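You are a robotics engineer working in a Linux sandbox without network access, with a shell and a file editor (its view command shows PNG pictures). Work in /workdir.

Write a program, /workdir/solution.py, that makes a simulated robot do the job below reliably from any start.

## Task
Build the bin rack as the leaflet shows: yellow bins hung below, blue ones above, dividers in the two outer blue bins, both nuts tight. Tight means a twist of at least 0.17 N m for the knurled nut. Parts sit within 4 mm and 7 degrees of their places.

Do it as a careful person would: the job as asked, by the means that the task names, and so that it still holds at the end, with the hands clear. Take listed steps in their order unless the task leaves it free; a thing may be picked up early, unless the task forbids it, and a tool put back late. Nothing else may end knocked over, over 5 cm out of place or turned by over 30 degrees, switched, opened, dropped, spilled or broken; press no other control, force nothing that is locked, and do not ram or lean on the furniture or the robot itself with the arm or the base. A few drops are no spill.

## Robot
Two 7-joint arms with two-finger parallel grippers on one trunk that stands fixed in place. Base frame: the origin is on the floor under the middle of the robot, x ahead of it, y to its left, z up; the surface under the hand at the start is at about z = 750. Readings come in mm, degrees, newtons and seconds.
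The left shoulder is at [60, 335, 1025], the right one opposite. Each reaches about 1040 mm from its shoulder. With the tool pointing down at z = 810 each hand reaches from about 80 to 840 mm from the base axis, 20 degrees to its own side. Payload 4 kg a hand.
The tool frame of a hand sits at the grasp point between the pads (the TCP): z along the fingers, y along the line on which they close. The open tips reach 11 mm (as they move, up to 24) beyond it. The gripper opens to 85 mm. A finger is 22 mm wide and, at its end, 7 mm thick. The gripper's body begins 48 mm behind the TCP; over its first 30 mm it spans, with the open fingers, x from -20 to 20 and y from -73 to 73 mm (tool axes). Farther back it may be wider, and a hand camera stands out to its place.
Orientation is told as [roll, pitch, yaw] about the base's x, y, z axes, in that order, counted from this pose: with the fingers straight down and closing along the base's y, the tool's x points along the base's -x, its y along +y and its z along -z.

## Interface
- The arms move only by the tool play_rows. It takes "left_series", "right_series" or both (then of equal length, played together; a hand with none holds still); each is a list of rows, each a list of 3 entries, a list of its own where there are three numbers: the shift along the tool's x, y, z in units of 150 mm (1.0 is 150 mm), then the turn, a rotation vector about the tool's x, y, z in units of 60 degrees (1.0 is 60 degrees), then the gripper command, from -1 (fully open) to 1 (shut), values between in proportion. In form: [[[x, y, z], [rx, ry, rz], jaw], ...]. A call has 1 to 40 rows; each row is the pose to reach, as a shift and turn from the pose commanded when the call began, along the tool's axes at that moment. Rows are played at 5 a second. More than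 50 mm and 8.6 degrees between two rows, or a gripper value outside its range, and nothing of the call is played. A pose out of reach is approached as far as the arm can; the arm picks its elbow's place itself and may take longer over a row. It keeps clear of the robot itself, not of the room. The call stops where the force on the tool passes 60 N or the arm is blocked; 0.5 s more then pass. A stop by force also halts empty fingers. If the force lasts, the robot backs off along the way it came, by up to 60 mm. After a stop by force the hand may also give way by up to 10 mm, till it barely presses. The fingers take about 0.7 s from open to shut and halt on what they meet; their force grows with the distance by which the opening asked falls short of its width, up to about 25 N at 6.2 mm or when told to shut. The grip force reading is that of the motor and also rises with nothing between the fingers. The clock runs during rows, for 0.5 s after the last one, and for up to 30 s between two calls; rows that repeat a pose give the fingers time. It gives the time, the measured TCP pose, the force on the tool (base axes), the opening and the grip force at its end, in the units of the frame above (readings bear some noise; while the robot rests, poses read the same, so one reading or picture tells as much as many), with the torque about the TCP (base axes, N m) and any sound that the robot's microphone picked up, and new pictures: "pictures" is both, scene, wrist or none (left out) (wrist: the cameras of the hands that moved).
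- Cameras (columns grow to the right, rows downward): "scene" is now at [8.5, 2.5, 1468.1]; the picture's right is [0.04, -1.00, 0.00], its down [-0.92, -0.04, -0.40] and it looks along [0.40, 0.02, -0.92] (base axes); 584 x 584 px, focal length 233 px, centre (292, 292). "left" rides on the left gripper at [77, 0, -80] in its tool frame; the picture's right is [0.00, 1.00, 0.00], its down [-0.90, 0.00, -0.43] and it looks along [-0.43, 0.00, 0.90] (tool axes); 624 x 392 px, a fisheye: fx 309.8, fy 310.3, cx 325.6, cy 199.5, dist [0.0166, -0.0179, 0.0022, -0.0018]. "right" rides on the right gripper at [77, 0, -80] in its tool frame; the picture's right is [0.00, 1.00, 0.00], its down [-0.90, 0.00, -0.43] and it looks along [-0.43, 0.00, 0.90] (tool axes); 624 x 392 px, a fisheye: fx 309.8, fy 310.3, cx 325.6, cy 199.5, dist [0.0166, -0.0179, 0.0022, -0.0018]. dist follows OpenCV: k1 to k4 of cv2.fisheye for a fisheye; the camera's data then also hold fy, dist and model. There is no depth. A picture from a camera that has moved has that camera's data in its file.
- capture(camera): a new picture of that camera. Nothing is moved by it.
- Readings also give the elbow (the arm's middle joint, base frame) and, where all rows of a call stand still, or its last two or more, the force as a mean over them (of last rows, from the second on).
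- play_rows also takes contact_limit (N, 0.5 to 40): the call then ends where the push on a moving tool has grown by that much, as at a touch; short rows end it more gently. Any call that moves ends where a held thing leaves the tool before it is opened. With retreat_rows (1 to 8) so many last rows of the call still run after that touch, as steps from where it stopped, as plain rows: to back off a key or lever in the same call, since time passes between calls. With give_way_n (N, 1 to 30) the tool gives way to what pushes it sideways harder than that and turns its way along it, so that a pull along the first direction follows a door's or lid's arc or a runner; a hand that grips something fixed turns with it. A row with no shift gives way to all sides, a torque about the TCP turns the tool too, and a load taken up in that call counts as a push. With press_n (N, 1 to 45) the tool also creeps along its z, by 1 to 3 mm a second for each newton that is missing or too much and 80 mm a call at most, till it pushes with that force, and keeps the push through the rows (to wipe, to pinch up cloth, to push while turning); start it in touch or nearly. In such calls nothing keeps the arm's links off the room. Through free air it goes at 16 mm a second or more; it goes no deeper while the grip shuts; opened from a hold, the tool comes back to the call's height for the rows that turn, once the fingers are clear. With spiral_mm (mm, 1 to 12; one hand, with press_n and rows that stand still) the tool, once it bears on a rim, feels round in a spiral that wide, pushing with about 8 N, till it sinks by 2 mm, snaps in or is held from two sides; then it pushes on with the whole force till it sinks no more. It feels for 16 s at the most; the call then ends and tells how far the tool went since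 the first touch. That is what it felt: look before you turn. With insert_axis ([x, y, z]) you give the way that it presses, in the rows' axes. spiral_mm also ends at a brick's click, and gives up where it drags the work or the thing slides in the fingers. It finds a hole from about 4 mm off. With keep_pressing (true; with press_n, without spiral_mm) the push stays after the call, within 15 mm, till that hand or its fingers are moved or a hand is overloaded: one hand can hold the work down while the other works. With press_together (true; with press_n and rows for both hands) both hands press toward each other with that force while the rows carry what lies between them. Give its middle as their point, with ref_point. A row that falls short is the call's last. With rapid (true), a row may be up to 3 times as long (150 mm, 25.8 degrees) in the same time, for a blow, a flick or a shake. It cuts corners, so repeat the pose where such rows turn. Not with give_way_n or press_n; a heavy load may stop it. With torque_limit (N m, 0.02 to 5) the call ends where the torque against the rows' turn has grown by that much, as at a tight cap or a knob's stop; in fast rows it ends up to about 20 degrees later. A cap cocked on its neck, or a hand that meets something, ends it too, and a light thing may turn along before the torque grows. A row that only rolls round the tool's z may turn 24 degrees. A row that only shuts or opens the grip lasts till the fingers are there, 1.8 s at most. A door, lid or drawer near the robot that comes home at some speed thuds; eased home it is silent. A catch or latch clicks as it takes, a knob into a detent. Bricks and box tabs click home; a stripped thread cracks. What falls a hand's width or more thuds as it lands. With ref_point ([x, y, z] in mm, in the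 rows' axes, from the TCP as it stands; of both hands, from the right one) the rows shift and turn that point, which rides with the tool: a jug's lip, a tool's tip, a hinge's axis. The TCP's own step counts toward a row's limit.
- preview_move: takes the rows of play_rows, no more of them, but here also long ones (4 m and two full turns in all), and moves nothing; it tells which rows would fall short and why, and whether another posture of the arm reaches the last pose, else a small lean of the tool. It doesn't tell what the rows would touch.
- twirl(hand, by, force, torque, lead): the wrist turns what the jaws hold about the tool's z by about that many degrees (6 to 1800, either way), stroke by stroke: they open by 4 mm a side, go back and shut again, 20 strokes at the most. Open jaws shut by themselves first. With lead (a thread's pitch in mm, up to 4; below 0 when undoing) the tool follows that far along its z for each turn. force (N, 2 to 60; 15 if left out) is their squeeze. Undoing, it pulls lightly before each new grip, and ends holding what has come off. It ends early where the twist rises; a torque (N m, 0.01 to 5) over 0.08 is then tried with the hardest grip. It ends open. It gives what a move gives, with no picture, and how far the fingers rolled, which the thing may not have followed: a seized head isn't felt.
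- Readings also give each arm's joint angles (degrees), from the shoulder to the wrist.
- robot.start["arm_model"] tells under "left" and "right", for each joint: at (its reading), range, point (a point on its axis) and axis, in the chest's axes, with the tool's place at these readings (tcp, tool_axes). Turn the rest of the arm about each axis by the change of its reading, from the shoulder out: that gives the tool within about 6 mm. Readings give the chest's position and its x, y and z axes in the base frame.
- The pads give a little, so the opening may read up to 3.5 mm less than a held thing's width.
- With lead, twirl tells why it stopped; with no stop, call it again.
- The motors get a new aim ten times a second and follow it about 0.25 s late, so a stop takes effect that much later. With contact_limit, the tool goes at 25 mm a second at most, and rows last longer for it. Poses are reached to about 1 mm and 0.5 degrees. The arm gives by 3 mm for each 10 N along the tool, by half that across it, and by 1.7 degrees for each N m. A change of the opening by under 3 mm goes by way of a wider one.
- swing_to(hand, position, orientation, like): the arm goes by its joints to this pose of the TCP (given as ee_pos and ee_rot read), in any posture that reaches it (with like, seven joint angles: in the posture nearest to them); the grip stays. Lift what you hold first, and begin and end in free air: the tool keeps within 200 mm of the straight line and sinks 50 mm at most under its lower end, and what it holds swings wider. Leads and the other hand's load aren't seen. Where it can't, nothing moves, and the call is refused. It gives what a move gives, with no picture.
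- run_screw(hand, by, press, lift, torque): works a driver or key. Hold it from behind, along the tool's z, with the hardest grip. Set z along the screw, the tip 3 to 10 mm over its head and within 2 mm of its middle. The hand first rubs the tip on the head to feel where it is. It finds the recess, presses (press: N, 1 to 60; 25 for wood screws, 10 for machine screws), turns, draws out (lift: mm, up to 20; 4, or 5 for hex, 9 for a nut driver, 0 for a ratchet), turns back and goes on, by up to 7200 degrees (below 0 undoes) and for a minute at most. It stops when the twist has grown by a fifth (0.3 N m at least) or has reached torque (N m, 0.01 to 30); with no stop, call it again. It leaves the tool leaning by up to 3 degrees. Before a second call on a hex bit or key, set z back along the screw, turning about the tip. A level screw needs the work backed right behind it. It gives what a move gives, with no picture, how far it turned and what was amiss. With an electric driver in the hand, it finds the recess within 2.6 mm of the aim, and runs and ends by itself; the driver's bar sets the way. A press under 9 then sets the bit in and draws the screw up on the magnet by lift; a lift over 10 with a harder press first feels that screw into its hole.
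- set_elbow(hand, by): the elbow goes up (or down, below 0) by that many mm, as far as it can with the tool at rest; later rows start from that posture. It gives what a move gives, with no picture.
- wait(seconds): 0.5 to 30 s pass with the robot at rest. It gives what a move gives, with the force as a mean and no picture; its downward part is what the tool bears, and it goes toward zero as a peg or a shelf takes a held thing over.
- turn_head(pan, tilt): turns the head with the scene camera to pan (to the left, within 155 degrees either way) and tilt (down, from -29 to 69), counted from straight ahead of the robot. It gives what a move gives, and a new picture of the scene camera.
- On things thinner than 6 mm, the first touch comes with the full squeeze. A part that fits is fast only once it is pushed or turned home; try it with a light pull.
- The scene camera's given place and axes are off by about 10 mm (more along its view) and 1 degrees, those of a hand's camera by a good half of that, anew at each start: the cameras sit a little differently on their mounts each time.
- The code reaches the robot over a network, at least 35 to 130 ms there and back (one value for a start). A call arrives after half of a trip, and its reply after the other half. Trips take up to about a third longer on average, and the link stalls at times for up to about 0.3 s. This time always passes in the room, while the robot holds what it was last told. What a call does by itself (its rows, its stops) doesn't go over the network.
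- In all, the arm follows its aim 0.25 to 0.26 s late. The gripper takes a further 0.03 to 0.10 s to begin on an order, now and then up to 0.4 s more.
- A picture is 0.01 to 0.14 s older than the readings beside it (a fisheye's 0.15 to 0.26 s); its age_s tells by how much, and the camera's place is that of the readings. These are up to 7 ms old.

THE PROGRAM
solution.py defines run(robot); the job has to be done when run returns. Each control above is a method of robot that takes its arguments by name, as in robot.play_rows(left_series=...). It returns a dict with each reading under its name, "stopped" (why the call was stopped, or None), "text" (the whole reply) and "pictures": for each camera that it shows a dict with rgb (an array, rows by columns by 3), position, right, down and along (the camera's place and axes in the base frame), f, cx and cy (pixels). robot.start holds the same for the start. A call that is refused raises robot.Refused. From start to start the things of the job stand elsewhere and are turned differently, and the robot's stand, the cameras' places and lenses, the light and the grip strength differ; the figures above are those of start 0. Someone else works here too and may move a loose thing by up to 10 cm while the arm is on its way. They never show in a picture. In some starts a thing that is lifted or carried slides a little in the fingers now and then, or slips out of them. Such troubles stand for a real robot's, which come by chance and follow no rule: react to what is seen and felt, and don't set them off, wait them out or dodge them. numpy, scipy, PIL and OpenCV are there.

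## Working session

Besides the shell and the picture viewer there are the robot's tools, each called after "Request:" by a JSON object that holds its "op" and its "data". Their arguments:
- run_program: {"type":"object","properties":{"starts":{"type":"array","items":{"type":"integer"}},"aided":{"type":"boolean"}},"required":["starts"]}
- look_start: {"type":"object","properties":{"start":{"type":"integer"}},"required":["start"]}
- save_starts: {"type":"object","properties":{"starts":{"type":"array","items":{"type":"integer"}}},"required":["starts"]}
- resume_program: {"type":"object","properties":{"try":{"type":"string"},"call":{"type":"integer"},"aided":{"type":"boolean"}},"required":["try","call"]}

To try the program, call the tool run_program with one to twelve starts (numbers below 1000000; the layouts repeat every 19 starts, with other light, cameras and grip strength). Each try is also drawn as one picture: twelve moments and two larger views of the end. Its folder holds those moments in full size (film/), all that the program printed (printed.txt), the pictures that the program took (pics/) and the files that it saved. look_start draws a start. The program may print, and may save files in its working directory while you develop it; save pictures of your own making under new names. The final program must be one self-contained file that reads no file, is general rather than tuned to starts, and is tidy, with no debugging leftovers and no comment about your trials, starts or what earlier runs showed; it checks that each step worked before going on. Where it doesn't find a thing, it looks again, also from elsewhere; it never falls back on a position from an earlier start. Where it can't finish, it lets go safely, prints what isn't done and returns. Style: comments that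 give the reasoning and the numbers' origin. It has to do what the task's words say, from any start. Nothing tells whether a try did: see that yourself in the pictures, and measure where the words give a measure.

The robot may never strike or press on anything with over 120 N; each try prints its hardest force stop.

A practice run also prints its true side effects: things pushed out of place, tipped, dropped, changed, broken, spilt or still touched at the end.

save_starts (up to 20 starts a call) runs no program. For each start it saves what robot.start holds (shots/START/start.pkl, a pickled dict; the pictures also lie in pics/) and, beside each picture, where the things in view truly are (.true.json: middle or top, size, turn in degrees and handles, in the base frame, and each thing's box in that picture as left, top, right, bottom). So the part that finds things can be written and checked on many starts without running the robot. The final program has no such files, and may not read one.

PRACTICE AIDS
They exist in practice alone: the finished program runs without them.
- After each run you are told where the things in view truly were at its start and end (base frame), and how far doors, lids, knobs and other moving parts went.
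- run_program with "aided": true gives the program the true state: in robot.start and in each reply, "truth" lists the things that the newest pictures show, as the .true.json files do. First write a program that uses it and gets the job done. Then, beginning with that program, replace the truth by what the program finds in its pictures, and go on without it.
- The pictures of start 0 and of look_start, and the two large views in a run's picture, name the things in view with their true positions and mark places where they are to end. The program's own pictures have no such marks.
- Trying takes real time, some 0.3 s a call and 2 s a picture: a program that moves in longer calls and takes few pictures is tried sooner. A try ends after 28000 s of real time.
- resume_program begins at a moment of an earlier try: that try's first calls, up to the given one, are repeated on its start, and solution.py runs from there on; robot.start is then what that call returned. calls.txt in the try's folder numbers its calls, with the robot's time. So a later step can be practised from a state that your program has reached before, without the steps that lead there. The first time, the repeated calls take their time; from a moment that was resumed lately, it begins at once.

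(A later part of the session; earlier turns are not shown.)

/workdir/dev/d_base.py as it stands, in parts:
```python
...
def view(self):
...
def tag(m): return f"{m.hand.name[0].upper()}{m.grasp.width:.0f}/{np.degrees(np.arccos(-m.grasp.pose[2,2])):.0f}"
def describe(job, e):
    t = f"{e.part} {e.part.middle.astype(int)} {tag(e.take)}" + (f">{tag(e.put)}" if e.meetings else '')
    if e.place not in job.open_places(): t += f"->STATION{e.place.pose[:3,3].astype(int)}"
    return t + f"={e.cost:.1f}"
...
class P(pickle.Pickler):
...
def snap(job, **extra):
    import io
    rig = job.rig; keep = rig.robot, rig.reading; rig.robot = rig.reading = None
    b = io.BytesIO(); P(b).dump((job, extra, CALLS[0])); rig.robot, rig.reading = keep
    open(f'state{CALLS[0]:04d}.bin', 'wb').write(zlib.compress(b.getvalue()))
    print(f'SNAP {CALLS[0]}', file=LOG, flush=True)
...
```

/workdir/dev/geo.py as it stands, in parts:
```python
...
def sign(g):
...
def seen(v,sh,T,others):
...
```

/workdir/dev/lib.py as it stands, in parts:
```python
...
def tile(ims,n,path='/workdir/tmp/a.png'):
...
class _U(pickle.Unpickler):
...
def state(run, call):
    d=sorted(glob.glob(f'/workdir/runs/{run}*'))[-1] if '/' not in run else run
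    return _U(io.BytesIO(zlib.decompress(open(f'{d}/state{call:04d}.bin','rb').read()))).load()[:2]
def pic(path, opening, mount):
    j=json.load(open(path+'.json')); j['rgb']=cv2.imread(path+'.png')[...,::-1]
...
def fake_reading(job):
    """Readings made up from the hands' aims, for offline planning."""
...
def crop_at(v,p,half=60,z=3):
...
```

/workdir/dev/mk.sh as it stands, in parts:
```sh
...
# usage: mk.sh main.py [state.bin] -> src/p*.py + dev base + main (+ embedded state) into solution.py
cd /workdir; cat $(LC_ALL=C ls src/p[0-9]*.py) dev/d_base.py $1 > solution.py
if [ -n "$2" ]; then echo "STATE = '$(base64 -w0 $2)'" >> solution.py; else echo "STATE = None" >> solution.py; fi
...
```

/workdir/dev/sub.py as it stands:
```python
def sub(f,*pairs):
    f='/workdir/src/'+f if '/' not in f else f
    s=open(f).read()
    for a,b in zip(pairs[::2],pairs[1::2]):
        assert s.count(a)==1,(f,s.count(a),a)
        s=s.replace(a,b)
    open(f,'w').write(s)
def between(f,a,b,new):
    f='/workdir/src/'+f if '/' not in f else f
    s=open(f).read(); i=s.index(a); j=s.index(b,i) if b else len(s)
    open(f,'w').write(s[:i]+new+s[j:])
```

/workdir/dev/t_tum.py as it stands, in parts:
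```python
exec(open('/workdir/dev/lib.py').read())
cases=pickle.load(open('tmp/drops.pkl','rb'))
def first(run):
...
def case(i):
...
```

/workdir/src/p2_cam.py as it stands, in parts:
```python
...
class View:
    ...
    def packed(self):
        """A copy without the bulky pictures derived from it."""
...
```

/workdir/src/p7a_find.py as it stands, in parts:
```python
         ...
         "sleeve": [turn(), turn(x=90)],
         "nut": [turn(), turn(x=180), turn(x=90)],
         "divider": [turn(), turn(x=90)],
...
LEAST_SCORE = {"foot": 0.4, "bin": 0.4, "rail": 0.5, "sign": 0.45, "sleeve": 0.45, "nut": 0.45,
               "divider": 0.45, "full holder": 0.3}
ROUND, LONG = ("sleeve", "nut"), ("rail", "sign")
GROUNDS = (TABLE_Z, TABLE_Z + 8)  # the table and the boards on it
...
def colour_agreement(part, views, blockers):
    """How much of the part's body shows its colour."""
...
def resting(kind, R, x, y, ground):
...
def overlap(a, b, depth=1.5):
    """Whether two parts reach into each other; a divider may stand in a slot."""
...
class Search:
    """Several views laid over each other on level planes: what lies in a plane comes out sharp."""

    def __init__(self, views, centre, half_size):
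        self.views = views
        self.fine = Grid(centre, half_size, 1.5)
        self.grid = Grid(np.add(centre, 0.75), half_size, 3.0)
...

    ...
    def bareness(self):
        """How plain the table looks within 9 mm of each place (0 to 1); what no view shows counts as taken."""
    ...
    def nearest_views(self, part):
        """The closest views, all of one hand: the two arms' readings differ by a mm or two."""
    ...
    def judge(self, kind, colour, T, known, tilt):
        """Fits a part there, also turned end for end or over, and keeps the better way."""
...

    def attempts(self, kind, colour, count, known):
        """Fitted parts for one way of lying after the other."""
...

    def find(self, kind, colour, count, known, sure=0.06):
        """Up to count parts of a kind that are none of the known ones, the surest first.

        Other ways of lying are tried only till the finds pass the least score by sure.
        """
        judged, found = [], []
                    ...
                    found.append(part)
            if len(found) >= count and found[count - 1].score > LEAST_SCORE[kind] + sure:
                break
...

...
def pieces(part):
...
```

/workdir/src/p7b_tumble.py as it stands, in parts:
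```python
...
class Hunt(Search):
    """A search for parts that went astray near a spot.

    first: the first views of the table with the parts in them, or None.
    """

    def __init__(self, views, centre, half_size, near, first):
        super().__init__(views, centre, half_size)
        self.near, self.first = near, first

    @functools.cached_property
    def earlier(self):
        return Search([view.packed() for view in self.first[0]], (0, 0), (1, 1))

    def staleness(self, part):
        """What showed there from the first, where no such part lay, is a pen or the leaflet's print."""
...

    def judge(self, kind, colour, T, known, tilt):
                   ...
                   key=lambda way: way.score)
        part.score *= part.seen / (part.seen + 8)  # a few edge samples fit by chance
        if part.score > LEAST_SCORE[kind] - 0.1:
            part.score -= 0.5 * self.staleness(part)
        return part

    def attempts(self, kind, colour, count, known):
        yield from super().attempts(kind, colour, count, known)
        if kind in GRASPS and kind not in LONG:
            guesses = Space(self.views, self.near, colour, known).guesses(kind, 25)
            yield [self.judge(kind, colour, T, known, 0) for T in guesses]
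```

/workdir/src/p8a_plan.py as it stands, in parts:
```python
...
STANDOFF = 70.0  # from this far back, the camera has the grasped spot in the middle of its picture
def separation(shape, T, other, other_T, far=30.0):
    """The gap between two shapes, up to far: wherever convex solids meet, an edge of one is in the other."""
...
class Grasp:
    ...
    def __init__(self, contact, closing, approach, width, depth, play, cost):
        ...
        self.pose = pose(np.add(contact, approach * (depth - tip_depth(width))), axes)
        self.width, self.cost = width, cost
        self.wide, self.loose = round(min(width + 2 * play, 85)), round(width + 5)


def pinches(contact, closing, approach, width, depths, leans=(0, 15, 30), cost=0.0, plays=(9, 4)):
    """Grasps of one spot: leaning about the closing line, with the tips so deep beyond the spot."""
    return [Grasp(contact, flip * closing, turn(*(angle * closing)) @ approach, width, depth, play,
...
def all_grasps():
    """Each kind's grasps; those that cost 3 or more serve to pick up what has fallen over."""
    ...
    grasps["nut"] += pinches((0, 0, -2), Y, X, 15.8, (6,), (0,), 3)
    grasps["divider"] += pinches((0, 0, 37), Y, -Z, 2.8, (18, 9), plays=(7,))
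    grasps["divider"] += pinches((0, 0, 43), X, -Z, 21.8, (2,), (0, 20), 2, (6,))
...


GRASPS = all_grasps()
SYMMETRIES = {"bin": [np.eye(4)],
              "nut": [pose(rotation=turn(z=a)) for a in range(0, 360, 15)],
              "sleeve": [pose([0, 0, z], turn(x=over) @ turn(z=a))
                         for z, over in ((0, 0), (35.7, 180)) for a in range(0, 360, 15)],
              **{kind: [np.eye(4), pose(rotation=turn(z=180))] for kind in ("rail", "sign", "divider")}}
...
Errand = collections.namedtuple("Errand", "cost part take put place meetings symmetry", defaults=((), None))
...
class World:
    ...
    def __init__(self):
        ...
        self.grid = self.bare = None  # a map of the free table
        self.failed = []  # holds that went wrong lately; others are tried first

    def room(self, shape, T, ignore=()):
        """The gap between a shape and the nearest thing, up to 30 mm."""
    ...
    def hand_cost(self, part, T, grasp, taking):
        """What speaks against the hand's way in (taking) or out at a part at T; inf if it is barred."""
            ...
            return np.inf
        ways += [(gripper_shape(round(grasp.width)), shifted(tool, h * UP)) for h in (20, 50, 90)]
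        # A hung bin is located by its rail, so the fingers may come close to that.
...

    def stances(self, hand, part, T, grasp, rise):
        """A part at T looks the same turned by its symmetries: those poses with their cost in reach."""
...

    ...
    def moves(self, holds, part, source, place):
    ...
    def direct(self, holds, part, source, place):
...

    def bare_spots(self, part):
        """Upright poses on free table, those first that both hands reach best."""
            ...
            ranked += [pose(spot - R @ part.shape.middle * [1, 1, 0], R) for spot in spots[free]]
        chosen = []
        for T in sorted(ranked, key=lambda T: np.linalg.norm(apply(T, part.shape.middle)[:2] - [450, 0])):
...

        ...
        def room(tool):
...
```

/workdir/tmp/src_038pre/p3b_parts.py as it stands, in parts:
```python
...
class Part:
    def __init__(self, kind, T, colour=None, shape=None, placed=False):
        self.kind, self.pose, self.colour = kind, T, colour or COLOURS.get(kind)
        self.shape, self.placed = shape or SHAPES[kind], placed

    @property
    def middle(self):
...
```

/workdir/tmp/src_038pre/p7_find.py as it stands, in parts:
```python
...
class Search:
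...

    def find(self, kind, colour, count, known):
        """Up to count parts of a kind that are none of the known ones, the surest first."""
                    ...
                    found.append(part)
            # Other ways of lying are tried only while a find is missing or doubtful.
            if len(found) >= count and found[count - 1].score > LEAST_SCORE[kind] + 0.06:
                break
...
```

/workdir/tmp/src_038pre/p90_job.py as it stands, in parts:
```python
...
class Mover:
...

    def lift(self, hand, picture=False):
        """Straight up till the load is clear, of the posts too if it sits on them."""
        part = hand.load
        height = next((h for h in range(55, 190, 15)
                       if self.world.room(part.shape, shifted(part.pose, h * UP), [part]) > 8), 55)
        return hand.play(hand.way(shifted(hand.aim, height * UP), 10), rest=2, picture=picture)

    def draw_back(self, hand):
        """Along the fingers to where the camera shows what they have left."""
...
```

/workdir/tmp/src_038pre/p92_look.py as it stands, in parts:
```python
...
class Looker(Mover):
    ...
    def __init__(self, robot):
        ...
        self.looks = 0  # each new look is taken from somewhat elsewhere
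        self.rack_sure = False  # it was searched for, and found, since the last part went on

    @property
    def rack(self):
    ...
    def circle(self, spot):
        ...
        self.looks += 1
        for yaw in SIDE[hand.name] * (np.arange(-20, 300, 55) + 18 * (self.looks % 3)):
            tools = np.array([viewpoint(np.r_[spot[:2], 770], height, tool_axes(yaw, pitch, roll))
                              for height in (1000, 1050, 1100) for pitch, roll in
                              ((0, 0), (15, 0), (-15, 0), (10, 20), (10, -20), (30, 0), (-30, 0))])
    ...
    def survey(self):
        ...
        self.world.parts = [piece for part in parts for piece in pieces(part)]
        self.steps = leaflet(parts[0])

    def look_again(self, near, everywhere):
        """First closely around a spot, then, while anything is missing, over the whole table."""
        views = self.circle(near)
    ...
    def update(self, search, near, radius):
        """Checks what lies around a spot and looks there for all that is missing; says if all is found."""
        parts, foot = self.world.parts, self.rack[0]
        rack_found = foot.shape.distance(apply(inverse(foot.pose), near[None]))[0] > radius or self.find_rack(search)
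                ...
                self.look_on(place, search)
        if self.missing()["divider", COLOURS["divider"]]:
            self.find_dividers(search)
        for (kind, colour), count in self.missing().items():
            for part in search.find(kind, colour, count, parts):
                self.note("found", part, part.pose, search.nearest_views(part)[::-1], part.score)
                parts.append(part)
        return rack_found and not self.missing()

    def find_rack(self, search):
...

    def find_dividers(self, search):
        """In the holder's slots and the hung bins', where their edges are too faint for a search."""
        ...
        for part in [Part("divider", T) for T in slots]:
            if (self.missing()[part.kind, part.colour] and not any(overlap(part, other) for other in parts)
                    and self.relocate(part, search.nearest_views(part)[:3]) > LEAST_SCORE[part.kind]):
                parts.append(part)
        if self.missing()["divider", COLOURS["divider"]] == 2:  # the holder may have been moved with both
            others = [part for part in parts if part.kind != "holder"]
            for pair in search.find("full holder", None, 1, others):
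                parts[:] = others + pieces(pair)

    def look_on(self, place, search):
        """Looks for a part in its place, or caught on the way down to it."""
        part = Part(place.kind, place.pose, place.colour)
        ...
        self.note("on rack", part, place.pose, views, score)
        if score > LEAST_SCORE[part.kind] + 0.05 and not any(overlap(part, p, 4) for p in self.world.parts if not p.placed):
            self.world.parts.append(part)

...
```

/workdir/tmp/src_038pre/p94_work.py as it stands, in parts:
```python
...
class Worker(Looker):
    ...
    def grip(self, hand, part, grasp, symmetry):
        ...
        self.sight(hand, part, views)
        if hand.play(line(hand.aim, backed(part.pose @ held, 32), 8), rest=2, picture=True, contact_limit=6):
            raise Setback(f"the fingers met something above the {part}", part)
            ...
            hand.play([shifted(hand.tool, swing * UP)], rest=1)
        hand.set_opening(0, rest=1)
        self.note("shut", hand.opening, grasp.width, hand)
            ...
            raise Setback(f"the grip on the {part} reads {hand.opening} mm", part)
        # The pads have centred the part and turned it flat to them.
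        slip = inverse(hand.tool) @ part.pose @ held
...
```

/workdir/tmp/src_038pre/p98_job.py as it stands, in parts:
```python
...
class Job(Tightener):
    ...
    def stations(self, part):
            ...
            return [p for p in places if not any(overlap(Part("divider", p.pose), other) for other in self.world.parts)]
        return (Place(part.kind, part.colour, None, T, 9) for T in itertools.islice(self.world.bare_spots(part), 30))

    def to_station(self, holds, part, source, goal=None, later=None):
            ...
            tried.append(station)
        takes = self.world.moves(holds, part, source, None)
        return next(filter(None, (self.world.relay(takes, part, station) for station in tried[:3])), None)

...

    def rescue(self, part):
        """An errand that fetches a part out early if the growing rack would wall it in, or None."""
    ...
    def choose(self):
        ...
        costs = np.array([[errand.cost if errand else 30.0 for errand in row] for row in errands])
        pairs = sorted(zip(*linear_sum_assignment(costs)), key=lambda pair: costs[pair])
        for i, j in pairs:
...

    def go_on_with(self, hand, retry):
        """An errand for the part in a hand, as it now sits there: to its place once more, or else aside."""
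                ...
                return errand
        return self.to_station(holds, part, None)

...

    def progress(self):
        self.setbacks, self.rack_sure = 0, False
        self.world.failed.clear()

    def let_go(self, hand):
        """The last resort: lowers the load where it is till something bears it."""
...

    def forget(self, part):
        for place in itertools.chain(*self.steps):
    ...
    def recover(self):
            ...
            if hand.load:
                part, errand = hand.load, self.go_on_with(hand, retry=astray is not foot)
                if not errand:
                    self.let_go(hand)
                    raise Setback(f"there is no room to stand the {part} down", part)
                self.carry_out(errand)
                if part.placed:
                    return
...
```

```bash
cd /workdir; export OMP_NUM_THREADS=1; (timeout 560 python dev/t_find.py 10 11 12 13 14 15 16 17 18 > tmp/f2.txt 2>&1 &); grep -h -B1 "OFF" runs/033*/dev.txt | grep -A1 "refit divider" | grep OFF | awk '{print $4}' | tr '\n' ' '; python - <<'E'
exec(open('dev/sub.py').read())
sub('p3b_parts.py','''        self.shape, self.placed = shape or SHAPES[kind], placed
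''','''        self.shape, self.placed = shape or SHAPES[kind], placed
        self.stray = False  # it had to be looked for anew, and may lie anyhow and in the way
''')
sub('p7a_find.py','"nut": [turn(), turn(x=180), turn(x=90)],','"nut": [turn(), turn(x=180), turn(x=65)],')
between('p7b_tumble.py','    def __init__(self, views, centre, half_size, near, first):','    @functools','''    def __init__(self, views, centre, half_size, near, first):
        super().__init__(views, centre, half_size)
        self.near, self.first = near, first
        self.doubtful = []  # fits that are nearly good enough

''')
between('p7b_tumble.py','        part.score *= part.seen / (part.seen + 8)','    def attempts','''        part.score *= part.seen / (part.seen + 8)  # a few edge samples fit by chance
        if part.score > LEAST_SCORE[kind] - 0.1:
            borne = (apply(part.pose, part.shape.corners)[:, 2].min() < GROUNDS[1] + 5
                     or any(separation(part.shape, part.pose, p.shape, p.pose) < 4 for p in known))
            # A divider has no colour to tell it by, and seen edge-on it fits any straight edge.
            part.score -= 0.5 * self.staleness(part) + 0.12 * (not borne) + 0.05 * (kind == "divider")
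        if 0 < LEAST_SCORE[kind] - part.score < 0.1 and not any(overlap(part, other) for other in known):
            self.doubtful.append(part)
        return part

''')
# planning
sub('p8a_plan.py','''        self.width, self.cost = width, cost
''','''        self.width, self.depth, self.cost = width, depth, cost
''','''        self.wide, self.loose = round(min(width + 2 * play, 85)), round(width + 5)
''','''        self.wide, self.loose = round(min(width + 2 * play, 85)), round(width + 5)

    def fingertips(self, tool):
        return apply(tool, [[0, s * (self.wide / 2 + 3.5), tip_depth(self.wide)] for s in (-1, 1)])
''','(0, 0, 37), Y, -Z, 2.8, (18, 9), plays=(7,))','(0, 0, 37), Y, -Z, 2.8, (23, 18, 9), plays=(7,))',
'''GRASPS = all_grasps()
''','''def spare_grasps():
    """For a part that lies where the usual grasps find no room: from every side, with little play."""
    def all_round(contact, closing, width, depths, cost=3.0):
        return [grasp for angle in range(0, 360, 15) for grasp in pinches(
            contact, closing, turn(*(angle * closing)) @ np.roll(closing, 1), width, depths, (0,), cost, (6, 3))]

    def by_corner(spot, closing, width):
        """On the rim of a divider that lies flat, where a leaning pad comes down with its corner alone."""
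        grasps = []
        for down, angle in itertools.product((Y, -Y), range(-45, 46, 15)):
            approach = turn(*(angle * closing)) @ down
            edge = np.cross(closing, approach)
            tip = np.add(spot, 0.9 * down - 11 * np.sign(round(edge @ down, 3)) * edge)
            grasps += pinches(tip, closing, approach, width, (0,), (0,), 3 + abs(angle) / 20, (6, 3))
        return grasps

    grasps = {"bin": all_round((0, 28, 19.7), Z, 39.4, (4,), 4) + pinches((0, -39.4, 17), Y, -Z, BIN_WALL, (3,), cost=4),
              "rail": [], "sign": [],
              "sleeve": pinches((0, 0, 18), Z, X, 35.7, (2, -3), (0,), 3, (6, 3)),
              "nut": all_round((0, 0, 15), Y, 24, (5, 2)),
              "divider": all_round((0, 0, 20), Y, 2.8, (-2, -9)) + by_corner((0, 0, 41), X, 21.8)}
    for y, z in ((0, 20), (22, 30), (22, 9), (-20, 9), (-18, 28)):
        grasps["bin"] += all_round((0, y, z), X, 53.8, (6,))
    for s in (-1, 1):
        for x in (34 * s, 102 * s):
            grasps["rail"] += all_round((x, 0, 17.8), Y, 3.2, (0, -8)) + all_round((x, 0, 17.8), Z, 35.6, (3,))
        grasps["sign"] += all_round((s * 119.5, 0, 13.25), Z, 7.9, (2,)) + all_round((s * 60, 0, 30), Z, 42, (2,))
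        grasps["sleeve"] += all_round((0, 0, 18 + 8 * s), Y, 19.6, (4, 1))
        grasps["divider"] += by_corner((0, 0, 17 + 8 * s), X, 46.4) + by_corner((17 * s, 0, 17), Z, 34)
    grasps["divider"] += by_corner((0, 0, 23.65), Z, 47.3)
    return grasps


GRASPS, SPARE_GRASPS = all_grasps(), spare_grasps()
''',
'''        self.failed = []  # holds that went wrong lately; others are tried first
''','''        # The holds that went wrong lately, and where fingertips then met something or nothing.
        self.failed, self.missed = [], []
''')
between('p8a_plan.py','        ways += [(gripper_shape(round(grasp.width)), shifted','    def stances(','''        if not (taking and part.stray):  # that may also be drawn out aslant
            ways += [(gripper_shape(round(grasp.width)), shifted(tool, h * UP)) for h in (20, 50, 90)]
        # A hung bin is located by its rail and a divider by its holder, so the fingers may come close to those.
        guide = {("bin", False): "rail", ("divider", True): "holder"}.get((part.kind, taking))
        guides = [p for p in self.parts if p.kind == guide and (p.placed or taking)]
        least = 30.0
        for shape, at in ways:
            least = min(least, self.room(shape, at, [part] + guides))
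            if min([least] + [separation(shape, at, p.shape, p.pose) for p in guides]) < 1.2:
                return np.inf
        misses = sum(np.linalg.norm(grasp.fingertips(tool)[:, None] - tips, axis=2).min() < 8 for tips in self.missed)
        return 0.4 * max(0.0, 7 - least) + 0.04 * max(0.0, 20 - least) + 2 * misses

    def way_out(self, hand):
        """The direction in which a load comes free: straight up, unless it has fallen under something."""
        part, gripper = hand.load, hand.body.shape

        def scraping(way):
            return 8 * (1 - way[2]) + sum(max(0.0, 2 - self.room(shape, shifted(T, distance * way), [part]))
                                          for shape, T in ((part.shape, part.pose), (gripper, hand.tool))
                                          for distance in range(7, 57, 7))

        on_post = part.kind in ROUND + LONG and self.room(part.shape, part.pose, [part]) < -2.5
        if on_post or not part.stray:
            return UP
        slants = [turn(z=a) @ turn(y=slant) @ UP for a in range(0, 360, 45) for slant in (25, 55)]
        return min([UP, -hand.tool[:3, 2]] + slants, key=scraping)

''')
between('p8a_plan.py','    def bare_spots(self, part):','        chosen = []','''    def bare_spots(self, part, attitude):
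        """Poses on free table, those first that both hands reach best."""
        nearest = min(p.middle[0] for p in self.parts)  # the floor beyond the table's edge looks bare too
        spots = np.array([(x, y, 0) for x in np.arange(nearest, 700, 12) for y in range(-560, 561, 12)])
        under, ranked = part.shape.points[::4] - part.shape.middle, []
        span = 360 // len(SYMMETRIES[part.kind]) if attitude[2, 2] == 1 else 360
        for R in (turn(z=yaw) @ attitude for yaw in range(0, span, 30)):
            free = self.bare[self.grid.cells(spots[:, None] + under @ R.T)].min(1) > 0.7
            T = resting(part.kind, R, *-(R @ part.shape.middle)[:2], TABLE_Z)
            ranked += [shifted(T, spot) for spot in spots[free]]
''')
between('p90_job.py','    def lift(self, hand','    def draw_back','''    def lift(self, hand, picture=False):
        """Till the load is clear, of the posts too if it sits on them."""
        part, way = hand.load, self.world.way_out(hand)
        distance = next((d for d in range(55, 190, 15)
                         if self.world.room(part.shape, shifted(part.pose, d * way), [part]) > 8), 55)
        return hand.play(hand.way(shifted(hand.aim, distance * way), 10), rest=2, picture=picture)

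''')
# looking
sub('p92_look.py','''since the last part went on
''','''since the last part went on
        self.first = None  # the survey's views and finds, if it found the whole kit
''','''        for yaw in SIDE[hand.name] * (np.arange(-20, 300, 55) + 18 * (self.looks % 3)):
''','''        for i, yaw in enumerate(SIDE[hand.name] * (np.arange(-20, 300, 55) + 18 * (self.looks % 3))):
            heights = (1060, 1110, 1000) if i % 2 else (1000, 1050, 1100)  # the higher views take in more
''','for height in (1000, 1050, 1100) for pitch, roll in','for height in heights for pitch, roll in',
'''        self.steps = leaflet(parts[0])
''','''        self.steps = leaflet(parts[0])
        if not self.missing():
            self.first = [view.packed() for view in views], [copy.copy(part) for part in self.world.parts]
''')
between('p92_look.py','    def look_again(self','        parts, foot = self.world.parts','''    def look_closely(self, spot):
        """Gives the views and whether all is found."""
        views = self.circle(spot)
        return views, bool(views) and self.update(Hunt(views, spot[:2], (230, 230), spot, self.first), spot, 170)

    def look_again(self, near, everywhere):
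        """Closely around a spot; while anything is missing, over the whole table, and closely at other spots."""
        views, found = self.look_closely(near)
        if found and not everywhere:
            return
        for hand in self.rig.hands:
            self.park(hand)
        hunt = Hunt(views + self.tour(), *TABLE, near, self.first)
        self.update(hunt, near, np.inf)
        self.world.bare = hunt.bareness()
        spots = [part.middle for part in sorted(hunt.doubtful, key=lambda part: -part.score)[:1]]
        spots += [near + turn(z=137.5 * self.looks + angle) @ (100 * X) for angle in (0, 180)]
        del hunt, views
        for spot in spots[:2]:
            if self.missing():
                self.look_closely(spot)

    def update(self, search, near, radius):
        """Checks what lies around a spot and looks there for all that is missing; says if all is found."""
''')
sub('p92_look.py','''search.find(kind, colour, count, parts):
                self.note("found", part, part.pose, search.nearest_views(part)[::-1], part.score)
''','''search.find(kind, colour, count, parts, sure=0.2):
                self.note("found", part, part.pose, search.nearest_views(part)[::-1], part.score)
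                part.stray = True
''','''            if (self.missing()[part.kind, part.colour] and not any(overlap(part, other) for other in parts)
                    and self.relocate(part, search.nearest_views(part)[:3]) > LEAST_SCORE[part.kind]):
                parts.append(part)
''','''            if self.missing()[part.kind, part.colour] and not any(overlap(part, other) for other in parts):
                views = search.nearest_views(part)[:3]
                # The empty slot and the ribs beside it bear out a divider's edges nearly by half.
                if self.relocate(part, views) * colour_agreement(part, views, parts) > LEAST_SCORE[part.kind] + 0.08:
                    parts.append(part)
''','''        if score > LEAST_SCORE[part.kind] + 0.05 and not any(overlap(part, p, 4) for p in self.world.parts if not p.placed):
''','''        loose = [other for other in self.world.parts if not other.placed]
        if score > LEAST_SCORE[part.kind] + 0.08 and not any(overlap(part, other, 4) for other in loose):
            part.stray = True
''')
# grip
between('p94_work.py','        if hand.play(line(hand.aim, backed(part.pose @ held, 32), 8)','        hand.set_opening(0, rest=1)','''        self.world.missed.append(grasp.fingertips(part.pose @ held))
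        if hand.play(line(hand.aim, backed(part.pose @ held, 32), 8), rest=2, picture=True, contact_limit=6):
            raise Setback(f"the fingers met something above the {part}", part)
        views.append(hand.view())
        self.sight(hand, part, views)
        goal = part.pose @ held
        stop = hand.play([backed(goal, 32), *line(backed(goal, 32), goal, 3)], rest=1, contact_limit=5)
        self.note("down", stop, hand)
        if stop and gap(hand.tool, goal)[0] > max(4, grasp.depth - 1.5):  # past the grasp's spot, a hold will do
            raise Setback(f"the fingers met something at the {part}", part)
        tips = apply(goal, gripper_shape(round(grasp.width)).corners)[:, 2].min()
        if stop or (tips < apply(part.pose, part.shape.corners)[:, 2].min() + 1.5 and not self.rig.other(hand).load):
            # Nearer to what the part lies on than a picture can tell: touch that, then allow for the tips' swing.
            swing = (tip_depth(grasp.width) - tip_depth(grasp.wide)) * -goal[2, 2]
            if not stop:
                hand.play(line(hand.aim, shifted(goal, -(swing + 4) * UP), 0.7), contact_limit=2.5)
            hand.play([shifted(hand.tool, swing * UP)], rest=1)
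''')
sub('p94_work.py','''        # The pads have centred the part''','''        self.world.missed.pop()
        # The pads have centred the part''')
# job
sub('p98_job.py','''        return (Place(part.kind, part.colour, None, T, 9) for T in itertools.islice(self.world.bare_spots(part), 30))
''','''        spots = itertools.islice(self.world.bare_spots(part, np.eye(3)), 30)
        return (Place(part.kind, part.colour, None, T, 9) for T in spots)
''','''        takes = self.world.moves(holds, part, source, None)
        return next(filter''','''        takes = self.world.moves(holds, part, source, None)[:20]
        return next(filter''','''    def rescue(self, part):''','''    def salvage(self, part, place):
        """An errand with any grasp that fits; if need be it only takes the part, and the rest is planned then."""
        holds = itertools.product(self.rig.hands, GRASPS[part.kind] + SPARE_GRASPS[part.kind])
        takes = self.world.moves(holds, part, part.pose, None)[:60]
        if not takes:
            return None
        holds = [(take.hand, take.grasp) for take in takes]
        return (self.world.direct(holds, part, part.pose, place) or self.to_station(holds, part, part.pose)
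                or Errand(takes[0].cost, part, takes[0], None, None))

    def rescue(self, part):''','''        self.world.failed.clear()
''','''        self.world.failed, self.world.missed = [], []
''')
between('p98_job.py','        pairs = sorted(zip(*linear_sum','    def go_on_with','''        costs -= 40 * np.array([part.stray for part in parts])  # they go first, as they may lie in the way
        pairs = sorted(zip(*linear_sum_assignment(costs)), key=lambda pair: costs[pair])
        for i, j in pairs + [pair for pair in np.ndindex(costs.shape) if pair not in pairs]:
            part, place = parts[j], places[i]
            errand = (errands[i][j] or self.roundabout(self.holds(part), part, part.pose, place)
                      or (part.stray and self.salvage(part, place)))
            if errand:
                return errand
        for part in parts:
            part.stray = True
        raise Setback(f"no hand can bring the {places[0]} to its place", parts[0])

''')
between('p98_job.py','        return self.to_station(holds, part, None)','    def progress','''        return self.to_station(holds, part, None) or self.lay_aside(hand)

    def lay_aside(self, hand):
        """Puts the load down as it is tilted, well away from the rack; how it comes to rest has to be seen."""
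        part = hand.load
        for T in itertools.islice(self.world.bare_spots(part, part.pose[:3, :3]), 150):
            tool = T @ inverse(hand.grip)
            if (all(separation(part.shape, T, p.shape, p.pose, 70) == 70 for p in self.rack)
                    and reach_margin(hand.name, np.array([tool, backed(tool, STANDOFF)])).min() > 12
                    and self.world.room(hand.body.shape, tool, [part]) > 10
                    and (path := self.path_to(hand, shifted(tool, 35 * UP)))):
                self.follow(hand, path)
                break
        self.let_go(hand)
        raise Setback(f"the {part} had to be laid down", part)

    def carry_out(self, errand):
        self.note("PLAN", errand)
        if not errand.take.hand.load:
            self.take(errand.part, errand.take)
        if not errand.place:
            errand = self.go_on_with(errand.take.hand, retry=True)
            self.note("PLAN", errand)
        self.deliver(errand)
        if errand.place in self.open_places():
            errand.place.book(errand.part)
            self.progress()

''')
between('p98_job.py','    def let_go(self, hand):','    def forget','''    def lower(self, hand):
        """Straight down till something bears what the fingers hold."""
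        tips = apply(hand.tool, hand.body.shape.corners)[:, 2].min()
        hand.play(line(hand.aim, shifted(hand.aim, (TABLE_Z - 3 - tips) * UP), 4), contact_limit=3)

    def let_go(self, hand):
        self.lower(hand)
        self.release(hand)

    def back_off(self):
        """Takes the hands out of whatever they were doing."""
        for hand in [hand for hand in self.rig.hands if not hand.load]:
            busy = self.world.room(hand.body.shape, hand.tool) < 15
            if hand.order == 0 and not busy and not self.rig.other(hand).load:
                hand.set_opening(0, rest=3)
                if busy := hand.opening > 1.2:  # the fingers have caught a slipping part again
                    self.lower(hand)
            if busy:
                hand.set_opening(max(hand.order, hand.grasp.wide if hand.grasp else 0))
                self.draw_back(hand)
        for hand in self.rig.hands:
            if hand.load and self.world.room(hand.load.shape, hand.load.pose, [hand.load]) < 8:
                self.lift(hand)

''')
sub('p98_job.py','''                part, errand = hand.load, self.go_on_with(hand, retry=astray is not foot)
                if not errand:
                    self.let_go(hand)
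                    raise Setback(f"there is no room to stand the {part} down", part)
                self.carry_out(errand)
''','''                part = hand.load
                self.carry_out(self.go_on_with(hand, retry=astray is not foot))
''')
sub('dev/d_base.py','''    if e.place not in job.open_places(): t +=''','''    if not e.place: t += '->TAKE ONLY'
    elif e.place not in job.open_places(): t +=''','''rig.robot = rig.reading = None
''','''rig.robot = rig.reading = None; first, job.first = job.first, None
''','rig.robot, rig.reading = keep\n','rig.robot, rig.reading = keep; job.first = first\n')
E
cat tmp/f1.txt | tail -2; dev/mk.sh dev/m8.py
```

```text
0.75 0.77 0.74 0.86 0.82 0.75 0.73 0.76 0.78 0.83 0.73 0.78 0.02 0.00 0.81 0.03 0.03 0.00 0.02 0.02 0.02 0.00 0.00 0.00 0.03 0.84 0.83 8: foo 0.71 bin 0.67 bin 0.56 nut 0.80 sle 0.74 sig 0.80 rai 0.70 ful 0.58  882 44s
9: foo 0.75 bin 0.72 bin 0.60 nut 0.79 sle 0.78 sig 0.71 rai 0.64 ful 0.65  1230 44s
2936 solution.py
```

```bash
cd /workdir; export OMP_NUM_THREADS=1; python - <<'E'
s=open('dev/lib.py').read()
s=s.replace("""    return _U(io.BytesIO(zlib.decompress(open(f'{d}/state{call:04d}.bin','rb').read()))).load()[:2]
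""","""    job,x=_U(io.BytesIO(zlib.decompress(open(f'{d}/state{call:04d}.bin','rb').read()))).load()[:2]
    job.__dict__.setdefault('first',None); job.world.__dict__.setdefault('missed',[])
    for p in job.world.parts: p.__dict__.setdefault('stray',False)
    return job,x
""")
s+='''def tag(m): return f"{m.hand.name[0].upper()}{m.grasp.width:.0f}/{np.degrees(np.arccos(-(m.at@m.grasp.pose)[2,2])) if m.at is not None else 0:.0f}c{m.grasp.cost:.1f}"
def describe(job, e):
    t = f"{e.part} {e.part.middle.astype(int)} {tag(e.take)}" + (f">{tag(e.put)}" if e.meetings else '')
    if not e.place: t += '->TAKE ONLY'
    elif e.place not in job.open_places(): t += f"->STATION{e.place.pose[:3,3].astype(int)}"
    return t + f"={e.cost:.1f}"
'''
open('dev/lib.py','w').write(s)
E
cat > dev/t_rec.py <<'E'
__name__='x'
exec(open('/workdir/dev/t_tum.py').read())
cv2.setNumThreads(1)
for i in map(int,sys.argv[1:]):
    c,job,views=case(i); t=time.time(); fake_reading(job)
    for h in job.rig.hands: h.load=None
    ok=job.update(Hunt(views,c['at'][:2],(230,230),c['at'],first(c['run'])),c['at'],170)
    tc=np.array(c['truth']['centre'] if c['truth'] else (776,-35,762)); t1=time.time()
    out=f"{i} {c['kind']} tilt {c['truth'] and c['truth']['tilt']} all={ok} "+str([(int(np.linalg.norm(p.middle-tc)),int(lean(p.pose))) for p in job.world.parts if p.stray])
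    pickle.dump([(p.kind,p.pose,p.colour,p.placed,p.stray) for p in job.world.parts],open(f'tmp/rec{i}.pkl','wb'))
    try:
        e=job.choose(); out+=' '+describe(job,e); h=e.take.hand
        h.aim=e.take.at@e.take.grasp.pose; h.load=e.part; h.grasp=e.take.grasp; h.order=0; h.grip=inverse(h.aim)@e.part.pose; fake_reading(job)
        out+=f' way {job.world.way_out(h)}'
    except Setback as s: out+=' SETBACK '+str(s)
    print(out,'%d+%ds'%(t1-t,time.time()-t1),flush=True)
E
timeout 575 python dev/t_rec.py 2 12 16 21 22 30 17 23 6 7 11 24 10 37 2>&1 | cut -c1-200; cat tmp/f2.txt
```

```text
2 divider tilt 90 all=True [] divider [618 104 780] R3/0c0.0=1.6 way [0. 0. 1.] 1+1s
12 divider tilt 90 all=True [(1, 90)] divider [504 194 751] L47/2c3.0>R22/0c2.0->STATION[524  74 841]=9.8 way [0. 0. 1.] 3+4s
16 divider tilt 107 all=True [(0, 106)] divider [633 142 766] L46/5c3.8>R3/0c0.0->STATION[532 -42 841]=7.3 way [0. 0. 1.] 15+4s
21 divider tilt 3 all=True [] divider [634 184 781] L3/1c0.0=0.8 way [0. 0. 1.] 1+1s
22 divider tilt 90 all=True [(0, 89)] divider [562 102 751] R34/16c3.8->TAKE ONLY=4.0 way [0. 0. 1.] 17+5s
30 divider tilt 90 all=True [(0, 90)] divider [723 265 770] L46/2c3.0>R3/0c0.0=8.2 way [0. 0. 1.] 2+2s
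17 sleeve tilt 3 all=True [(2, 3)] sleeve [543  38 788] R20/43c2.2=5.7 way [-0.   -0.42  0.91] 2+42s
/workdir/src/p7a_find.py:154: RuntimeWarning: divide by zero encountered in scalar divide
  weights[across] *= np.sqrt(weights[~across].sum() / weights[across].sum())
/workdir/src/p7a_find.py:154: RuntimeWarning: invalid value encountered in multiply
  weights[across] *= np.sqrt(weights[~across].sum() / weights[across].sum())
23 nut tilt None all=True [(5, 110)] SETBACK no hand can bring the nut to its place 7+0s
6 bin tilt 25 all=True [(1, 25)] blue bin [665  87 818] R3/25c1.0=1.5 way [0. 0. 1.] 49+3s
7 bin tilt 26 all=True [(97, 46), (1, 26)] blue bin [634 173 789] L10/32c0.4=1.9 way [0.3  0.3  0.91] 58+3s
11 bin tilt 26 all=True [(0, 26)] blue bin [594  82 819] R3/26c1.5=1.8 way [0. 0. 1.] 51+6s
24 rail tilt 58 all=True [(1, 57), (35, 3)] rail [ 657 -185  772] R36/32c3.0>L3/0c0.9=9.2 way [-0.3  -0.3   0.91] 55+3s
10 sleeve tilt 90 all=True [(1, 89)] sleeve [ 374 -118  758] R20/41c2.5=4.5 way [0. 0. 1.] 2+25s
37 sleeve tilt 90 all=True [(2, 90)] sleeve [417  75 757] R20/40c2.5=3.6 way [0. 0. 1.] 7+1s
10: foo 0.75 bin 0.66 bin 0.57 nut 0.88 sle 0.77 sig 0.76 rai 0.67 ful 0.61  763 47s
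11: foo 0.75 bin 0.64 bin 0.64 nut 0.84 L179 sle 0.75 sig 0.73 rai 0.69 ful 0.64  94 44s
12: foo 0.76 bin 0.70 bin 0.63 nut 0.89 sle 0.90 sig 0.83 rai 0.72 ful 0.61  726 43s
13: foo 0.76 bin 0.67 L10 bin 0.57 nut 0.89 sle 0.93 sig 0.81 rai 0.73 ful 0.60  891 44s
14: foo 0.76 bin 0.76 bin 0.66 nut 0.82 sle 0.84 sig 0.80 rai 0.76 ful 0.68  1189 44s
15: foo 0.74 bin 0.61 bin 0.50 nut 0.85 sle 0.81 sig 0.82 rai 0.75 ful 0.55  940 42s
16: foo 0.77 bin 0.76 bin 0.69 nut 0.85 sle 0.87 sig 0.78 rai 0.77 ful 0.60  1132 45s
17: foo 0.66 bin 0.66 L10 bin 0.61 nut 0.58 sle 0.88 sig 0.82 rai 0.79 ful 0.62  918 46s
18: foo 0.77 bin 0.73 bin 0.53 nut 0.81 sle 0.81 sig 0.57 L103 rai 0.57 ful 0.61  892 58s
```

```bash
cd /workdir; export OMP_NUM_THREADS=1; sed -i 's/turn(x=180), turn(x=65)\]/turn(x=180), turn(x=90)]/' src/p7a_find.py; cat > tmp/x.py <<'E'
__name__='x'
exec(open('/workdir/dev/t_tum.py').read())
ims=[]
for i in (2,12,16,21,22,29,30,31,32,41):
    c,job,views=case(i); parts=job.world.parts; S=Search(views,c['at'][:2],(230,230)); job.find_rack(S)
    slots = [p.pose @ pose([0, y, 0]) for p in parts if p.kind == "holder" for y in HOLDER_SLOTS]+[slot(place).pose for place in job.steps[4] if place.part]
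    out=[]
    for T in slots:
        p=Part('divider',T); there=any(q.kind=='divider' and overlap(p,q) for q in parts); known=[q for q in parts if not(q.kind=='divider' and overlap(p,q))]
        job.world.parts=known
        vs=S.nearest_views(p)[:3]; s=job.relocate(p,vs); col=colour_agreement(p,vs,known); seen=p.seen
        vs6=S.nearest_views(p); q=Part('divider',T); s6=job.relocate(q,vs6); c6=colour_agreement(q,vs6,known)
        there|=np.linalg.norm(p.middle-c['truth']['centre'])<6 and c['truth']['tilt']<20
        out.append('%s%.2f*%.2f(%d) %.2f*%.2f d%.0f'%('T' if there else '-',s,col,seen,s6,c6,gap(T,q.pose)[0])); job.world.parts=parts
        if not there and s*col>0.5: ims+=[crop_at(v,p.middle,50,2) for v in vs]
    print(i,' | '.join(out),flush=True)
tile([i[...,::-1] for i in ims],6)
E
python tmp/x.py
```

```text
2 -0.32*0.60(60) 0.32*0.60 d8 | -0.56*0.97(63) 0.56*0.97 d1 | T0.86*0.93(79) 0.82*0.95 d2 | -0.27*0.00(130) 0.25*0.00 d3 | -0.18*0.13(178) 0.16*0.07 d3 | -0.19*0.34(185) 0.20*0.18 d3
12 -0.34*0.99(172) 0.34*0.99 d4 | T0.63*0.99(151) 0.60*0.99 d1 | -0.25*0.04(102) 0.25*0.04 d5 | -0.25*0.08(174) 0.25*0.21 d3 | -0.20*0.00(188) 0.22*0.18 d5 | -0.32*0.01(156) 0.32*0.01 d5
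16 -0.34*0.74(181) 0.26*0.73 d4 | -0.36*0.75(175) 0.29*0.76 d6 | T0.89*0.99(121) 0.88*0.99 d2 | -0.38*0.00(105) 0.38*0.00 d5 | -0.48*0.02(66) 0.48*0.02 d8 | -0.50*0.28(52) 0.50*0.28 d7
21 T0.49*0.99(173) 0.67*0.99 d1 | T0.68*0.99(174) 0.73*0.99 d1 | -0.57*0.32(15) 0.57*0.32 d5 | -0.46*0.03(16) 0.46*0.03 d8 | -0.42*0.44(25) 0.42*0.44 d7 | -0.85*0.00(5) 0.00*0.00 d0
22 -0.28*0.92(168) 0.26*0.90 d3 | -0.19*0.91(188) 0.15*0.94 d2 | T0.77*0.91(118) 0.77*0.91 d2 | -0.28*0.08(116) 0.37*0.07 d6 | -0.20*0.05(168) 0.20*0.07 d4 | -0.26*0.09(153) 0.26*0.23 d2
29 T0.73*0.99(176) 0.73*0.99 d1 | T0.62*0.99(171) 0.68*0.99 d1 | -0.25*0.02(185) 0.31*0.01 d5 | -0.43*0.02(44) 0.43*0.02 d2 | -0.52*0.01(35) 0.52*0.01 d8 | -0.40*0.28(35) 0.40*0.28 d8
30 T0.69*0.99(178) 0.67*0.99 d1 | -0.21*0.99(177) 0.18*0.99 d3 | -0.31*0.00(98) 0.31*0.00 d4 | -0.31*0.02(42) 0.31*0.02 d3 | -0.28*0.04(46) 0.28*0.04 d3 | -0.00*0.00(0) 0.00*0.00 d0
31 T0.55*0.99(175) 0.57*0.99 d1 | T0.20*0.99(180) 0.26*0.99 d4 | -0.51*0.00(41) 0.51*0.00 d3 | -0.53*0.01(39) 0.53*0.01 d4 | -0.00*0.00(0) 0.00*0.00 d0 | -0.00*0.00(0) 0.00*0.00 d0
32 -0.32*0.85(172) 0.24*0.85 d5 | T0.24*0.99(179) 0.21*0.99 d3 | -0.25*0.04(102) 0.28*0.03 d4 | -0.42*0.01(117) 0.40*0.00 d5 | -0.49*0.00(121) 0.49*0.00 d5 | -0.71*0.13(23) 0.71*0.13 d1
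41 -0.33*0.98(149) 0.33*0.98 d4 | -0.12*0.95(155) 0.13*0.94 d6 | T0.58*0.96(124) 0.64*0.96 d2 | -0.22*0.15(138) 0.18*0.11 d4 | -0.24*0.28(188) 0.21*0.21 d4 | -0.35*0.00(151) 0.35*0.01 d3
```

```bash
cd /workdir; export OMP_NUM_THREADS=1; python - <<'E'
exec(open('dev/sub.py').read())
sub('p7a_find.py','def find(self, kind, colour, count, known, sure=0.06):','def find(self, kind, colour, count, known):',
'''        Other ways of lying are tried only till the finds pass the least score by sure.
''','''        Other ways of lying are tried only while a find is missing or doubtful.
''','LEAST_SCORE[kind] + sure:','LEAST_SCORE[kind] + self.SURE:',
'''what lies in a plane comes out sharp."""

''','''what lies in a plane comes out sharp."""

    SURE = 0.06  # a find that passes the least score by this much is beyond doubt

''')
between('p7b_tumble.py','    first: the first views','    @functools','''    first: the first views of the table with the parts in them, or None.
    """

    SURE = 0.2  # a fallen bin fits fairly well also the wrong way up

    def __init__(self, views, centre, half_size, near, first):
        super().__init__(views, centre, half_size)
        self.near, self.first = near, first
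        self.slots = []  # where a divider may stand, nearly hidden
        self.doubtful = []  # fits that are nearly good enough

''')
sub('p7b_tumble.py','''        yield from super().attempts''','''        if kind == "divider":
            yield [self.judge(kind, colour, T, known, 0) for T in self.slots]
        yield from super().attempts''')
sub('p92_look.py','''        if self.missing()["divider", COLOURS["divider"]]:
            self.find_dividers(search)
''','''        if self.missing()["divider", COLOURS["divider"]] == 2:  # the holder may have been moved with both
            others = [part for part in parts if part.kind != "holder"]
            for pair in search.find("full holder", None, 1, others):
                parts[:] = others + pieces(pair)
        search.slots = [p.pose @ pose([0, y, 0]) for p in parts if p.kind == "holder" for y in HOLDER_SLOTS]
        search.slots += [slot(place).pose for place in self.steps[4] if place.part]
''',', parts, sure=0.2):',', parts):')
between('p92_look.py','    def find_dividers(','    def look_on(','')
E
grep -n "full holder" src/*.py | head -20; timeout 575 python dev/t_rec.py 2 12 16 21 22 29 30 31 32 41 23 2>&1 | cut -c1-200
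```

```text
src/p3b_parts.py:69:    "full holder": Shape([solid for y in HOLDER_SLOTS for solid in divider_solids(y)] + [HOLDER_BLOCK]),
src/p3b_parts.py:72:           "divider": "grey", "holder": "pale", "full holder": "pale"}
src/p7a_find.py:15:         "full holder": [turn()]}
src/p7a_find.py:18:               "divider": 0.45, "full holder": 0.3}
src/p7a_find.py:254:       ("sign", None, 1), ("rail", None, 2), ("full holder", None, 1))
src/p7a_find.py:258:    if part.kind != "full holder":
src/p92_look.py:152:            for pair in search.find("full holder", None, 1, others):
2 divider tilt 90 all=True [(1, 90)] SETBACK no hand can bring the divider to its place 3+1s
12 divider tilt 90 all=True [(1, 90)] divider [504 194 751] L47/2c3.0>R22/0c2.0->STATION[524  74 841]=9.8 way [0. 0. 1.] 3+4s
16 divider tilt 107 all=True [(0, 106)] divider [633 142 766] L46/5c3.8>R3/0c0.0->STATION[532 -42 841]=7.3 way [0. 0. 1.] 15+4s
21 divider tilt 3 all=True [(0, 2)] divider [635 184 781] L3/2c0.0=0.8 way [0. 0. 1.] 1+1s
22 divider tilt 90 all=True [(0, 89)] divider [562 102 751] R34/16c3.8->TAKE ONLY=4.0 way [0. 0. 1.] 15+6s
29 divider tilt 3 all=True [(2, 2)] divider [717 264 779] L3/3c0.0=0.8 way [0. 0. 1.] 15+2s
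30 divider tilt 90 all=True [(0, 90)] divider [723 265 770] L46/2c3.0>R3/0c0.0=8.2 way [0. 0. 1.] 2+2s
31 divider tilt 7 all=True [(1, 6)] divider [761 264 780] L3/6c1.0=1.7 way [0. 0. 1.] 14+1s
32 divider tilt 90 all=False [] divider [723 265 770] L46/1c3.0>R3/0c1.9=9.7 way [0. 0. 1.] 17+0s
41 divider tilt 78 all=False [] SETBACK no divider is in sight 15+0s
23 nut tilt None all=True [(2, 60)] SETBACK no hand can bring the nut to its place 1+0s
```

```bash
cd /workdir; export OMP_NUM_THREADS=1; python - <<'E'
exec(open('dev/sub.py').read())
s=open('src/p92_look.py').read()
i=s.index('        if self.missing()["divider", COLOURS["divider"]] == 2:'); j=s.index('        search.slots = [p.pose')
s=s[:i]+s[j:]
s=s.replace('''        return rack_found and not self.missing()
''','''        if self.missing()["divider", COLOURS["divider"]] == 2:  # the holder may have been moved away with both
            others = [part for part in parts if part.kind != "holder"]
            for pair in search.find("full holder", None, 1, others):
                if not any(overlap(pair, part) for part in parts):
                    parts[:] = others + pieces(pair)
        return rack_found and not self.missing()
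''')
open('src/p92_look.py','w').write(s)
E
cat > dev/t_why.py <<'E'
__name__='x'
exec(open('/workdir/dev/t_tum.py').read())
def why(job,part):
    W=job.world; cnt=collections.Counter(); best=[]
    print(part,part.middle,'lean',round(lean(part.pose)),' near:',[(str(p),round(separation(part.shape,part.pose,p.shape,p.pose,60))) for p in W.parts if p is not part and separation(part.shape,part.pose,p.shape,p.pose,60)<60], 'clutter',round(np.linalg.norm(W.clutter-part.middle,axis=1).min()))
    for hand,g in itertools.product(job.rig.hands,GRASPS[part.kind]+SPARE_GRASPS[part.kind]):
        if not any((part.pose@S@g.pose)[2,2]<-0.55 for S in SYMMETRIES[part.kind]): continue
        st=W.stances(hand,part,part.pose,g,45)
        if not st: cnt[hand.name,'reach']+=1
        for _,T in st[:4]:
            tool=T@g.pose; sh=gripper_shape(g.wide)
            if W.hand_cost(part,T,g,True)<np.inf: cnt[hand.name,'ok']+=1; continue
            r=[(min(separation(sh,backed(tool,d),p.shape,p.pose) for d in (0,15,35,70)),str(p)) for p in W.parts if p is not part]
            r.append((min(sh.distance(apply(inverse(backed(tool,d)),W.clutter)).min()-10 for d in (0,15,35,70)),'clutter'))
            m=min(r); cnt[hand.name,m[1] if m[0]<1.2 else 'self/ground']+=1
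            if m[0]<1.2: best.append((round(m[0],1),m[1],hand.name,g.width,round(np.degrees(np.arccos(-tool[2,2])))))
    print(dict(cnt)); print(sorted(best)[::-1][:5])
if sys.argv[1:] and sys.argv[0].endswith('t_why.py'):
  for i in map(int,sys.argv[1:]):
    c,job,views=case(i); fake_reading(job); P=[]
    for k,T,col,pl,st in pickle.load(open(f'tmp/rec{i}.pkl','rb')): p=Part(k,T,col,placed=pl); p.stray=st; P.append(p)
    job.world.parts=P; print('foot',P[0].pose[:3,3],heading(P[0].pose))
    for p in P:
        if p.stray: print(' in foot frame',apply(inverse(P[0].pose),p.middle)); why(job,p)
E
python dev/t_why.py 2 23
```

```text
foot [500.2  -37.81 749.84] -13.09954951154409
 in foot frame [228.28  -2.31   1.06]
divider [722.03 -91.79 750.91] lean 90  near: [('foot', 23), ('rail', 29)] clutter 35
{('left', 'reach'): 240, ('left', 'clutter'): 52, ('left', 'blue bin'): 32, ('left', 'sleeve'): 8, ('left', 'rail'): 12, ('right', 'clutter'): 128, ('right', 'reach'): 208, ('right', 'rail'): 4, ('right', 'blue bin'): 4}
[(np.float64(-9.7), 'clutter', 'right', 47.3, 13), (np.float64(-9.7), 'clutter', 'right', 47.3, 13), (np.float64(-9.7), 'clutter', 'right', 47.3, 13), (np.float64(-9.7), 'clutter', 'right', 47.3, 13), (np.float64(-10.4), 'clutter', 'right', 47.3, 13)]
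foot [555.76  28.25 750.02] 2.7452672019084052
 in foot frame [216.19 -75.62  12.37]
nut [775.33 -36.93 762.39] lean 61  near: [('foot', 29)] clutter 42
{('left', 'reach'): 80, ('left', 'blue bin'): 56, ('left', 'clutter'): 48, ('left', 'sign'): 40, ('left', 'rail'): 24, ('right', 'reach'): 96, ('right', 'rail'): 20, ('right', 'blue bin'): 52, ('right', 'clutter'): 88, ('right', 'sign'): 16}
[(np.float64(-8.7), 'rail', 'left', 24, 47), (np.float64(-8.7), 'rail', 'left', 24, 47), (np.float64(-8.7), 'rail', 'left', 24, 47), (np.float64(-8.7), 'rail', 'left', 24, 47), (np.float64(-8.7), 'rail', 'left', 24, 47)]
```

```bash
cd /workdir; export OMP_NUM_THREADS=1; free -m; cat dev/t_mem.py | head -40; (NEW=1 timeout 400 python dev/t_walk.py 3 > tmp/w1.txt 2>&1 &) ; timeout 400 python dev/t_mem.py runs/037_start20 2>&1 | tail -8; sleep 45; cat tmp/w1.txt | cut -c1-200 | tail -25
```

```text
               total        used        free      shared  buff/cache   available
Mem:            3984         370        3409          13         450        3614
Swap:              0           0           0
exec(open('/workdir/dev/lib.py').read())
import resource, tracemalloc
d=sys.argv[1]
def rss(): return resource.getrusage(resource.RUSAGE_SELF).ru_maxrss//1024
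class H:
    def __init__(s,n): s.name=n; s.mount=MOUNT
hands={n:H(n) for n in ('left','right')}
fs=sorted(glob.glob(f'{d}/pics/*t.json'))
fs=[f for f in fs if not f.split('/')[-1].startswith('000')][:20]
views=[]
cnt=collections.Counter()
for f in fs:
    n='left' if 'left' in f.split('/')[-1] else 'right'
    v=pic(f[:-5],SURVEY[cnt[n]][5],MOUNT); cnt[n]+=1; v.hand=hands[n]; views.append(v)
t0=time.time()
def tick(w): print(w,round(time.time()-t0),rss(),'MB',flush=True)
pairs=[]
own={h:[v for v in views if v.hand is h] for h in hands.values()}
for hand in hands.values():
    hand.mount=find_mount(own[hand]); tick('mount')
    for v in own[hand]: v.set_mount(hand.mount)
    m=matched_rays(own[hand]); tick('match')
    hand.mount=level_mount(hand.mount,own[hand],m); pairs+=m; tick('level')
search,parts=Search(views,*TABLE),[]
for kind,colour,count in KIT:
    parts+=search.find(kind,colour,count,parts); tick(f'{kind} {len(parts)}')
for hand in hands.values():
    hand.mount=calibrate(hand.mount,own[hand],[Part(p.kind,p.pose,p.colour) for p in parts]); tick('cal')
points, apart, sine = crossings(pairs); print(len(points))
c=search.clutter(pairs,parts); tick(f'clutter {len(c)}')
search.bareness(); tick('bare')
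sign 14 34 305 MB
rail 16 39 305 MB
full holder 17 41 310 MB
cal 42 310 MB
cal 43 310 MB
3279
clutter 1109 46 310 MB
bare 47 310 MB
```

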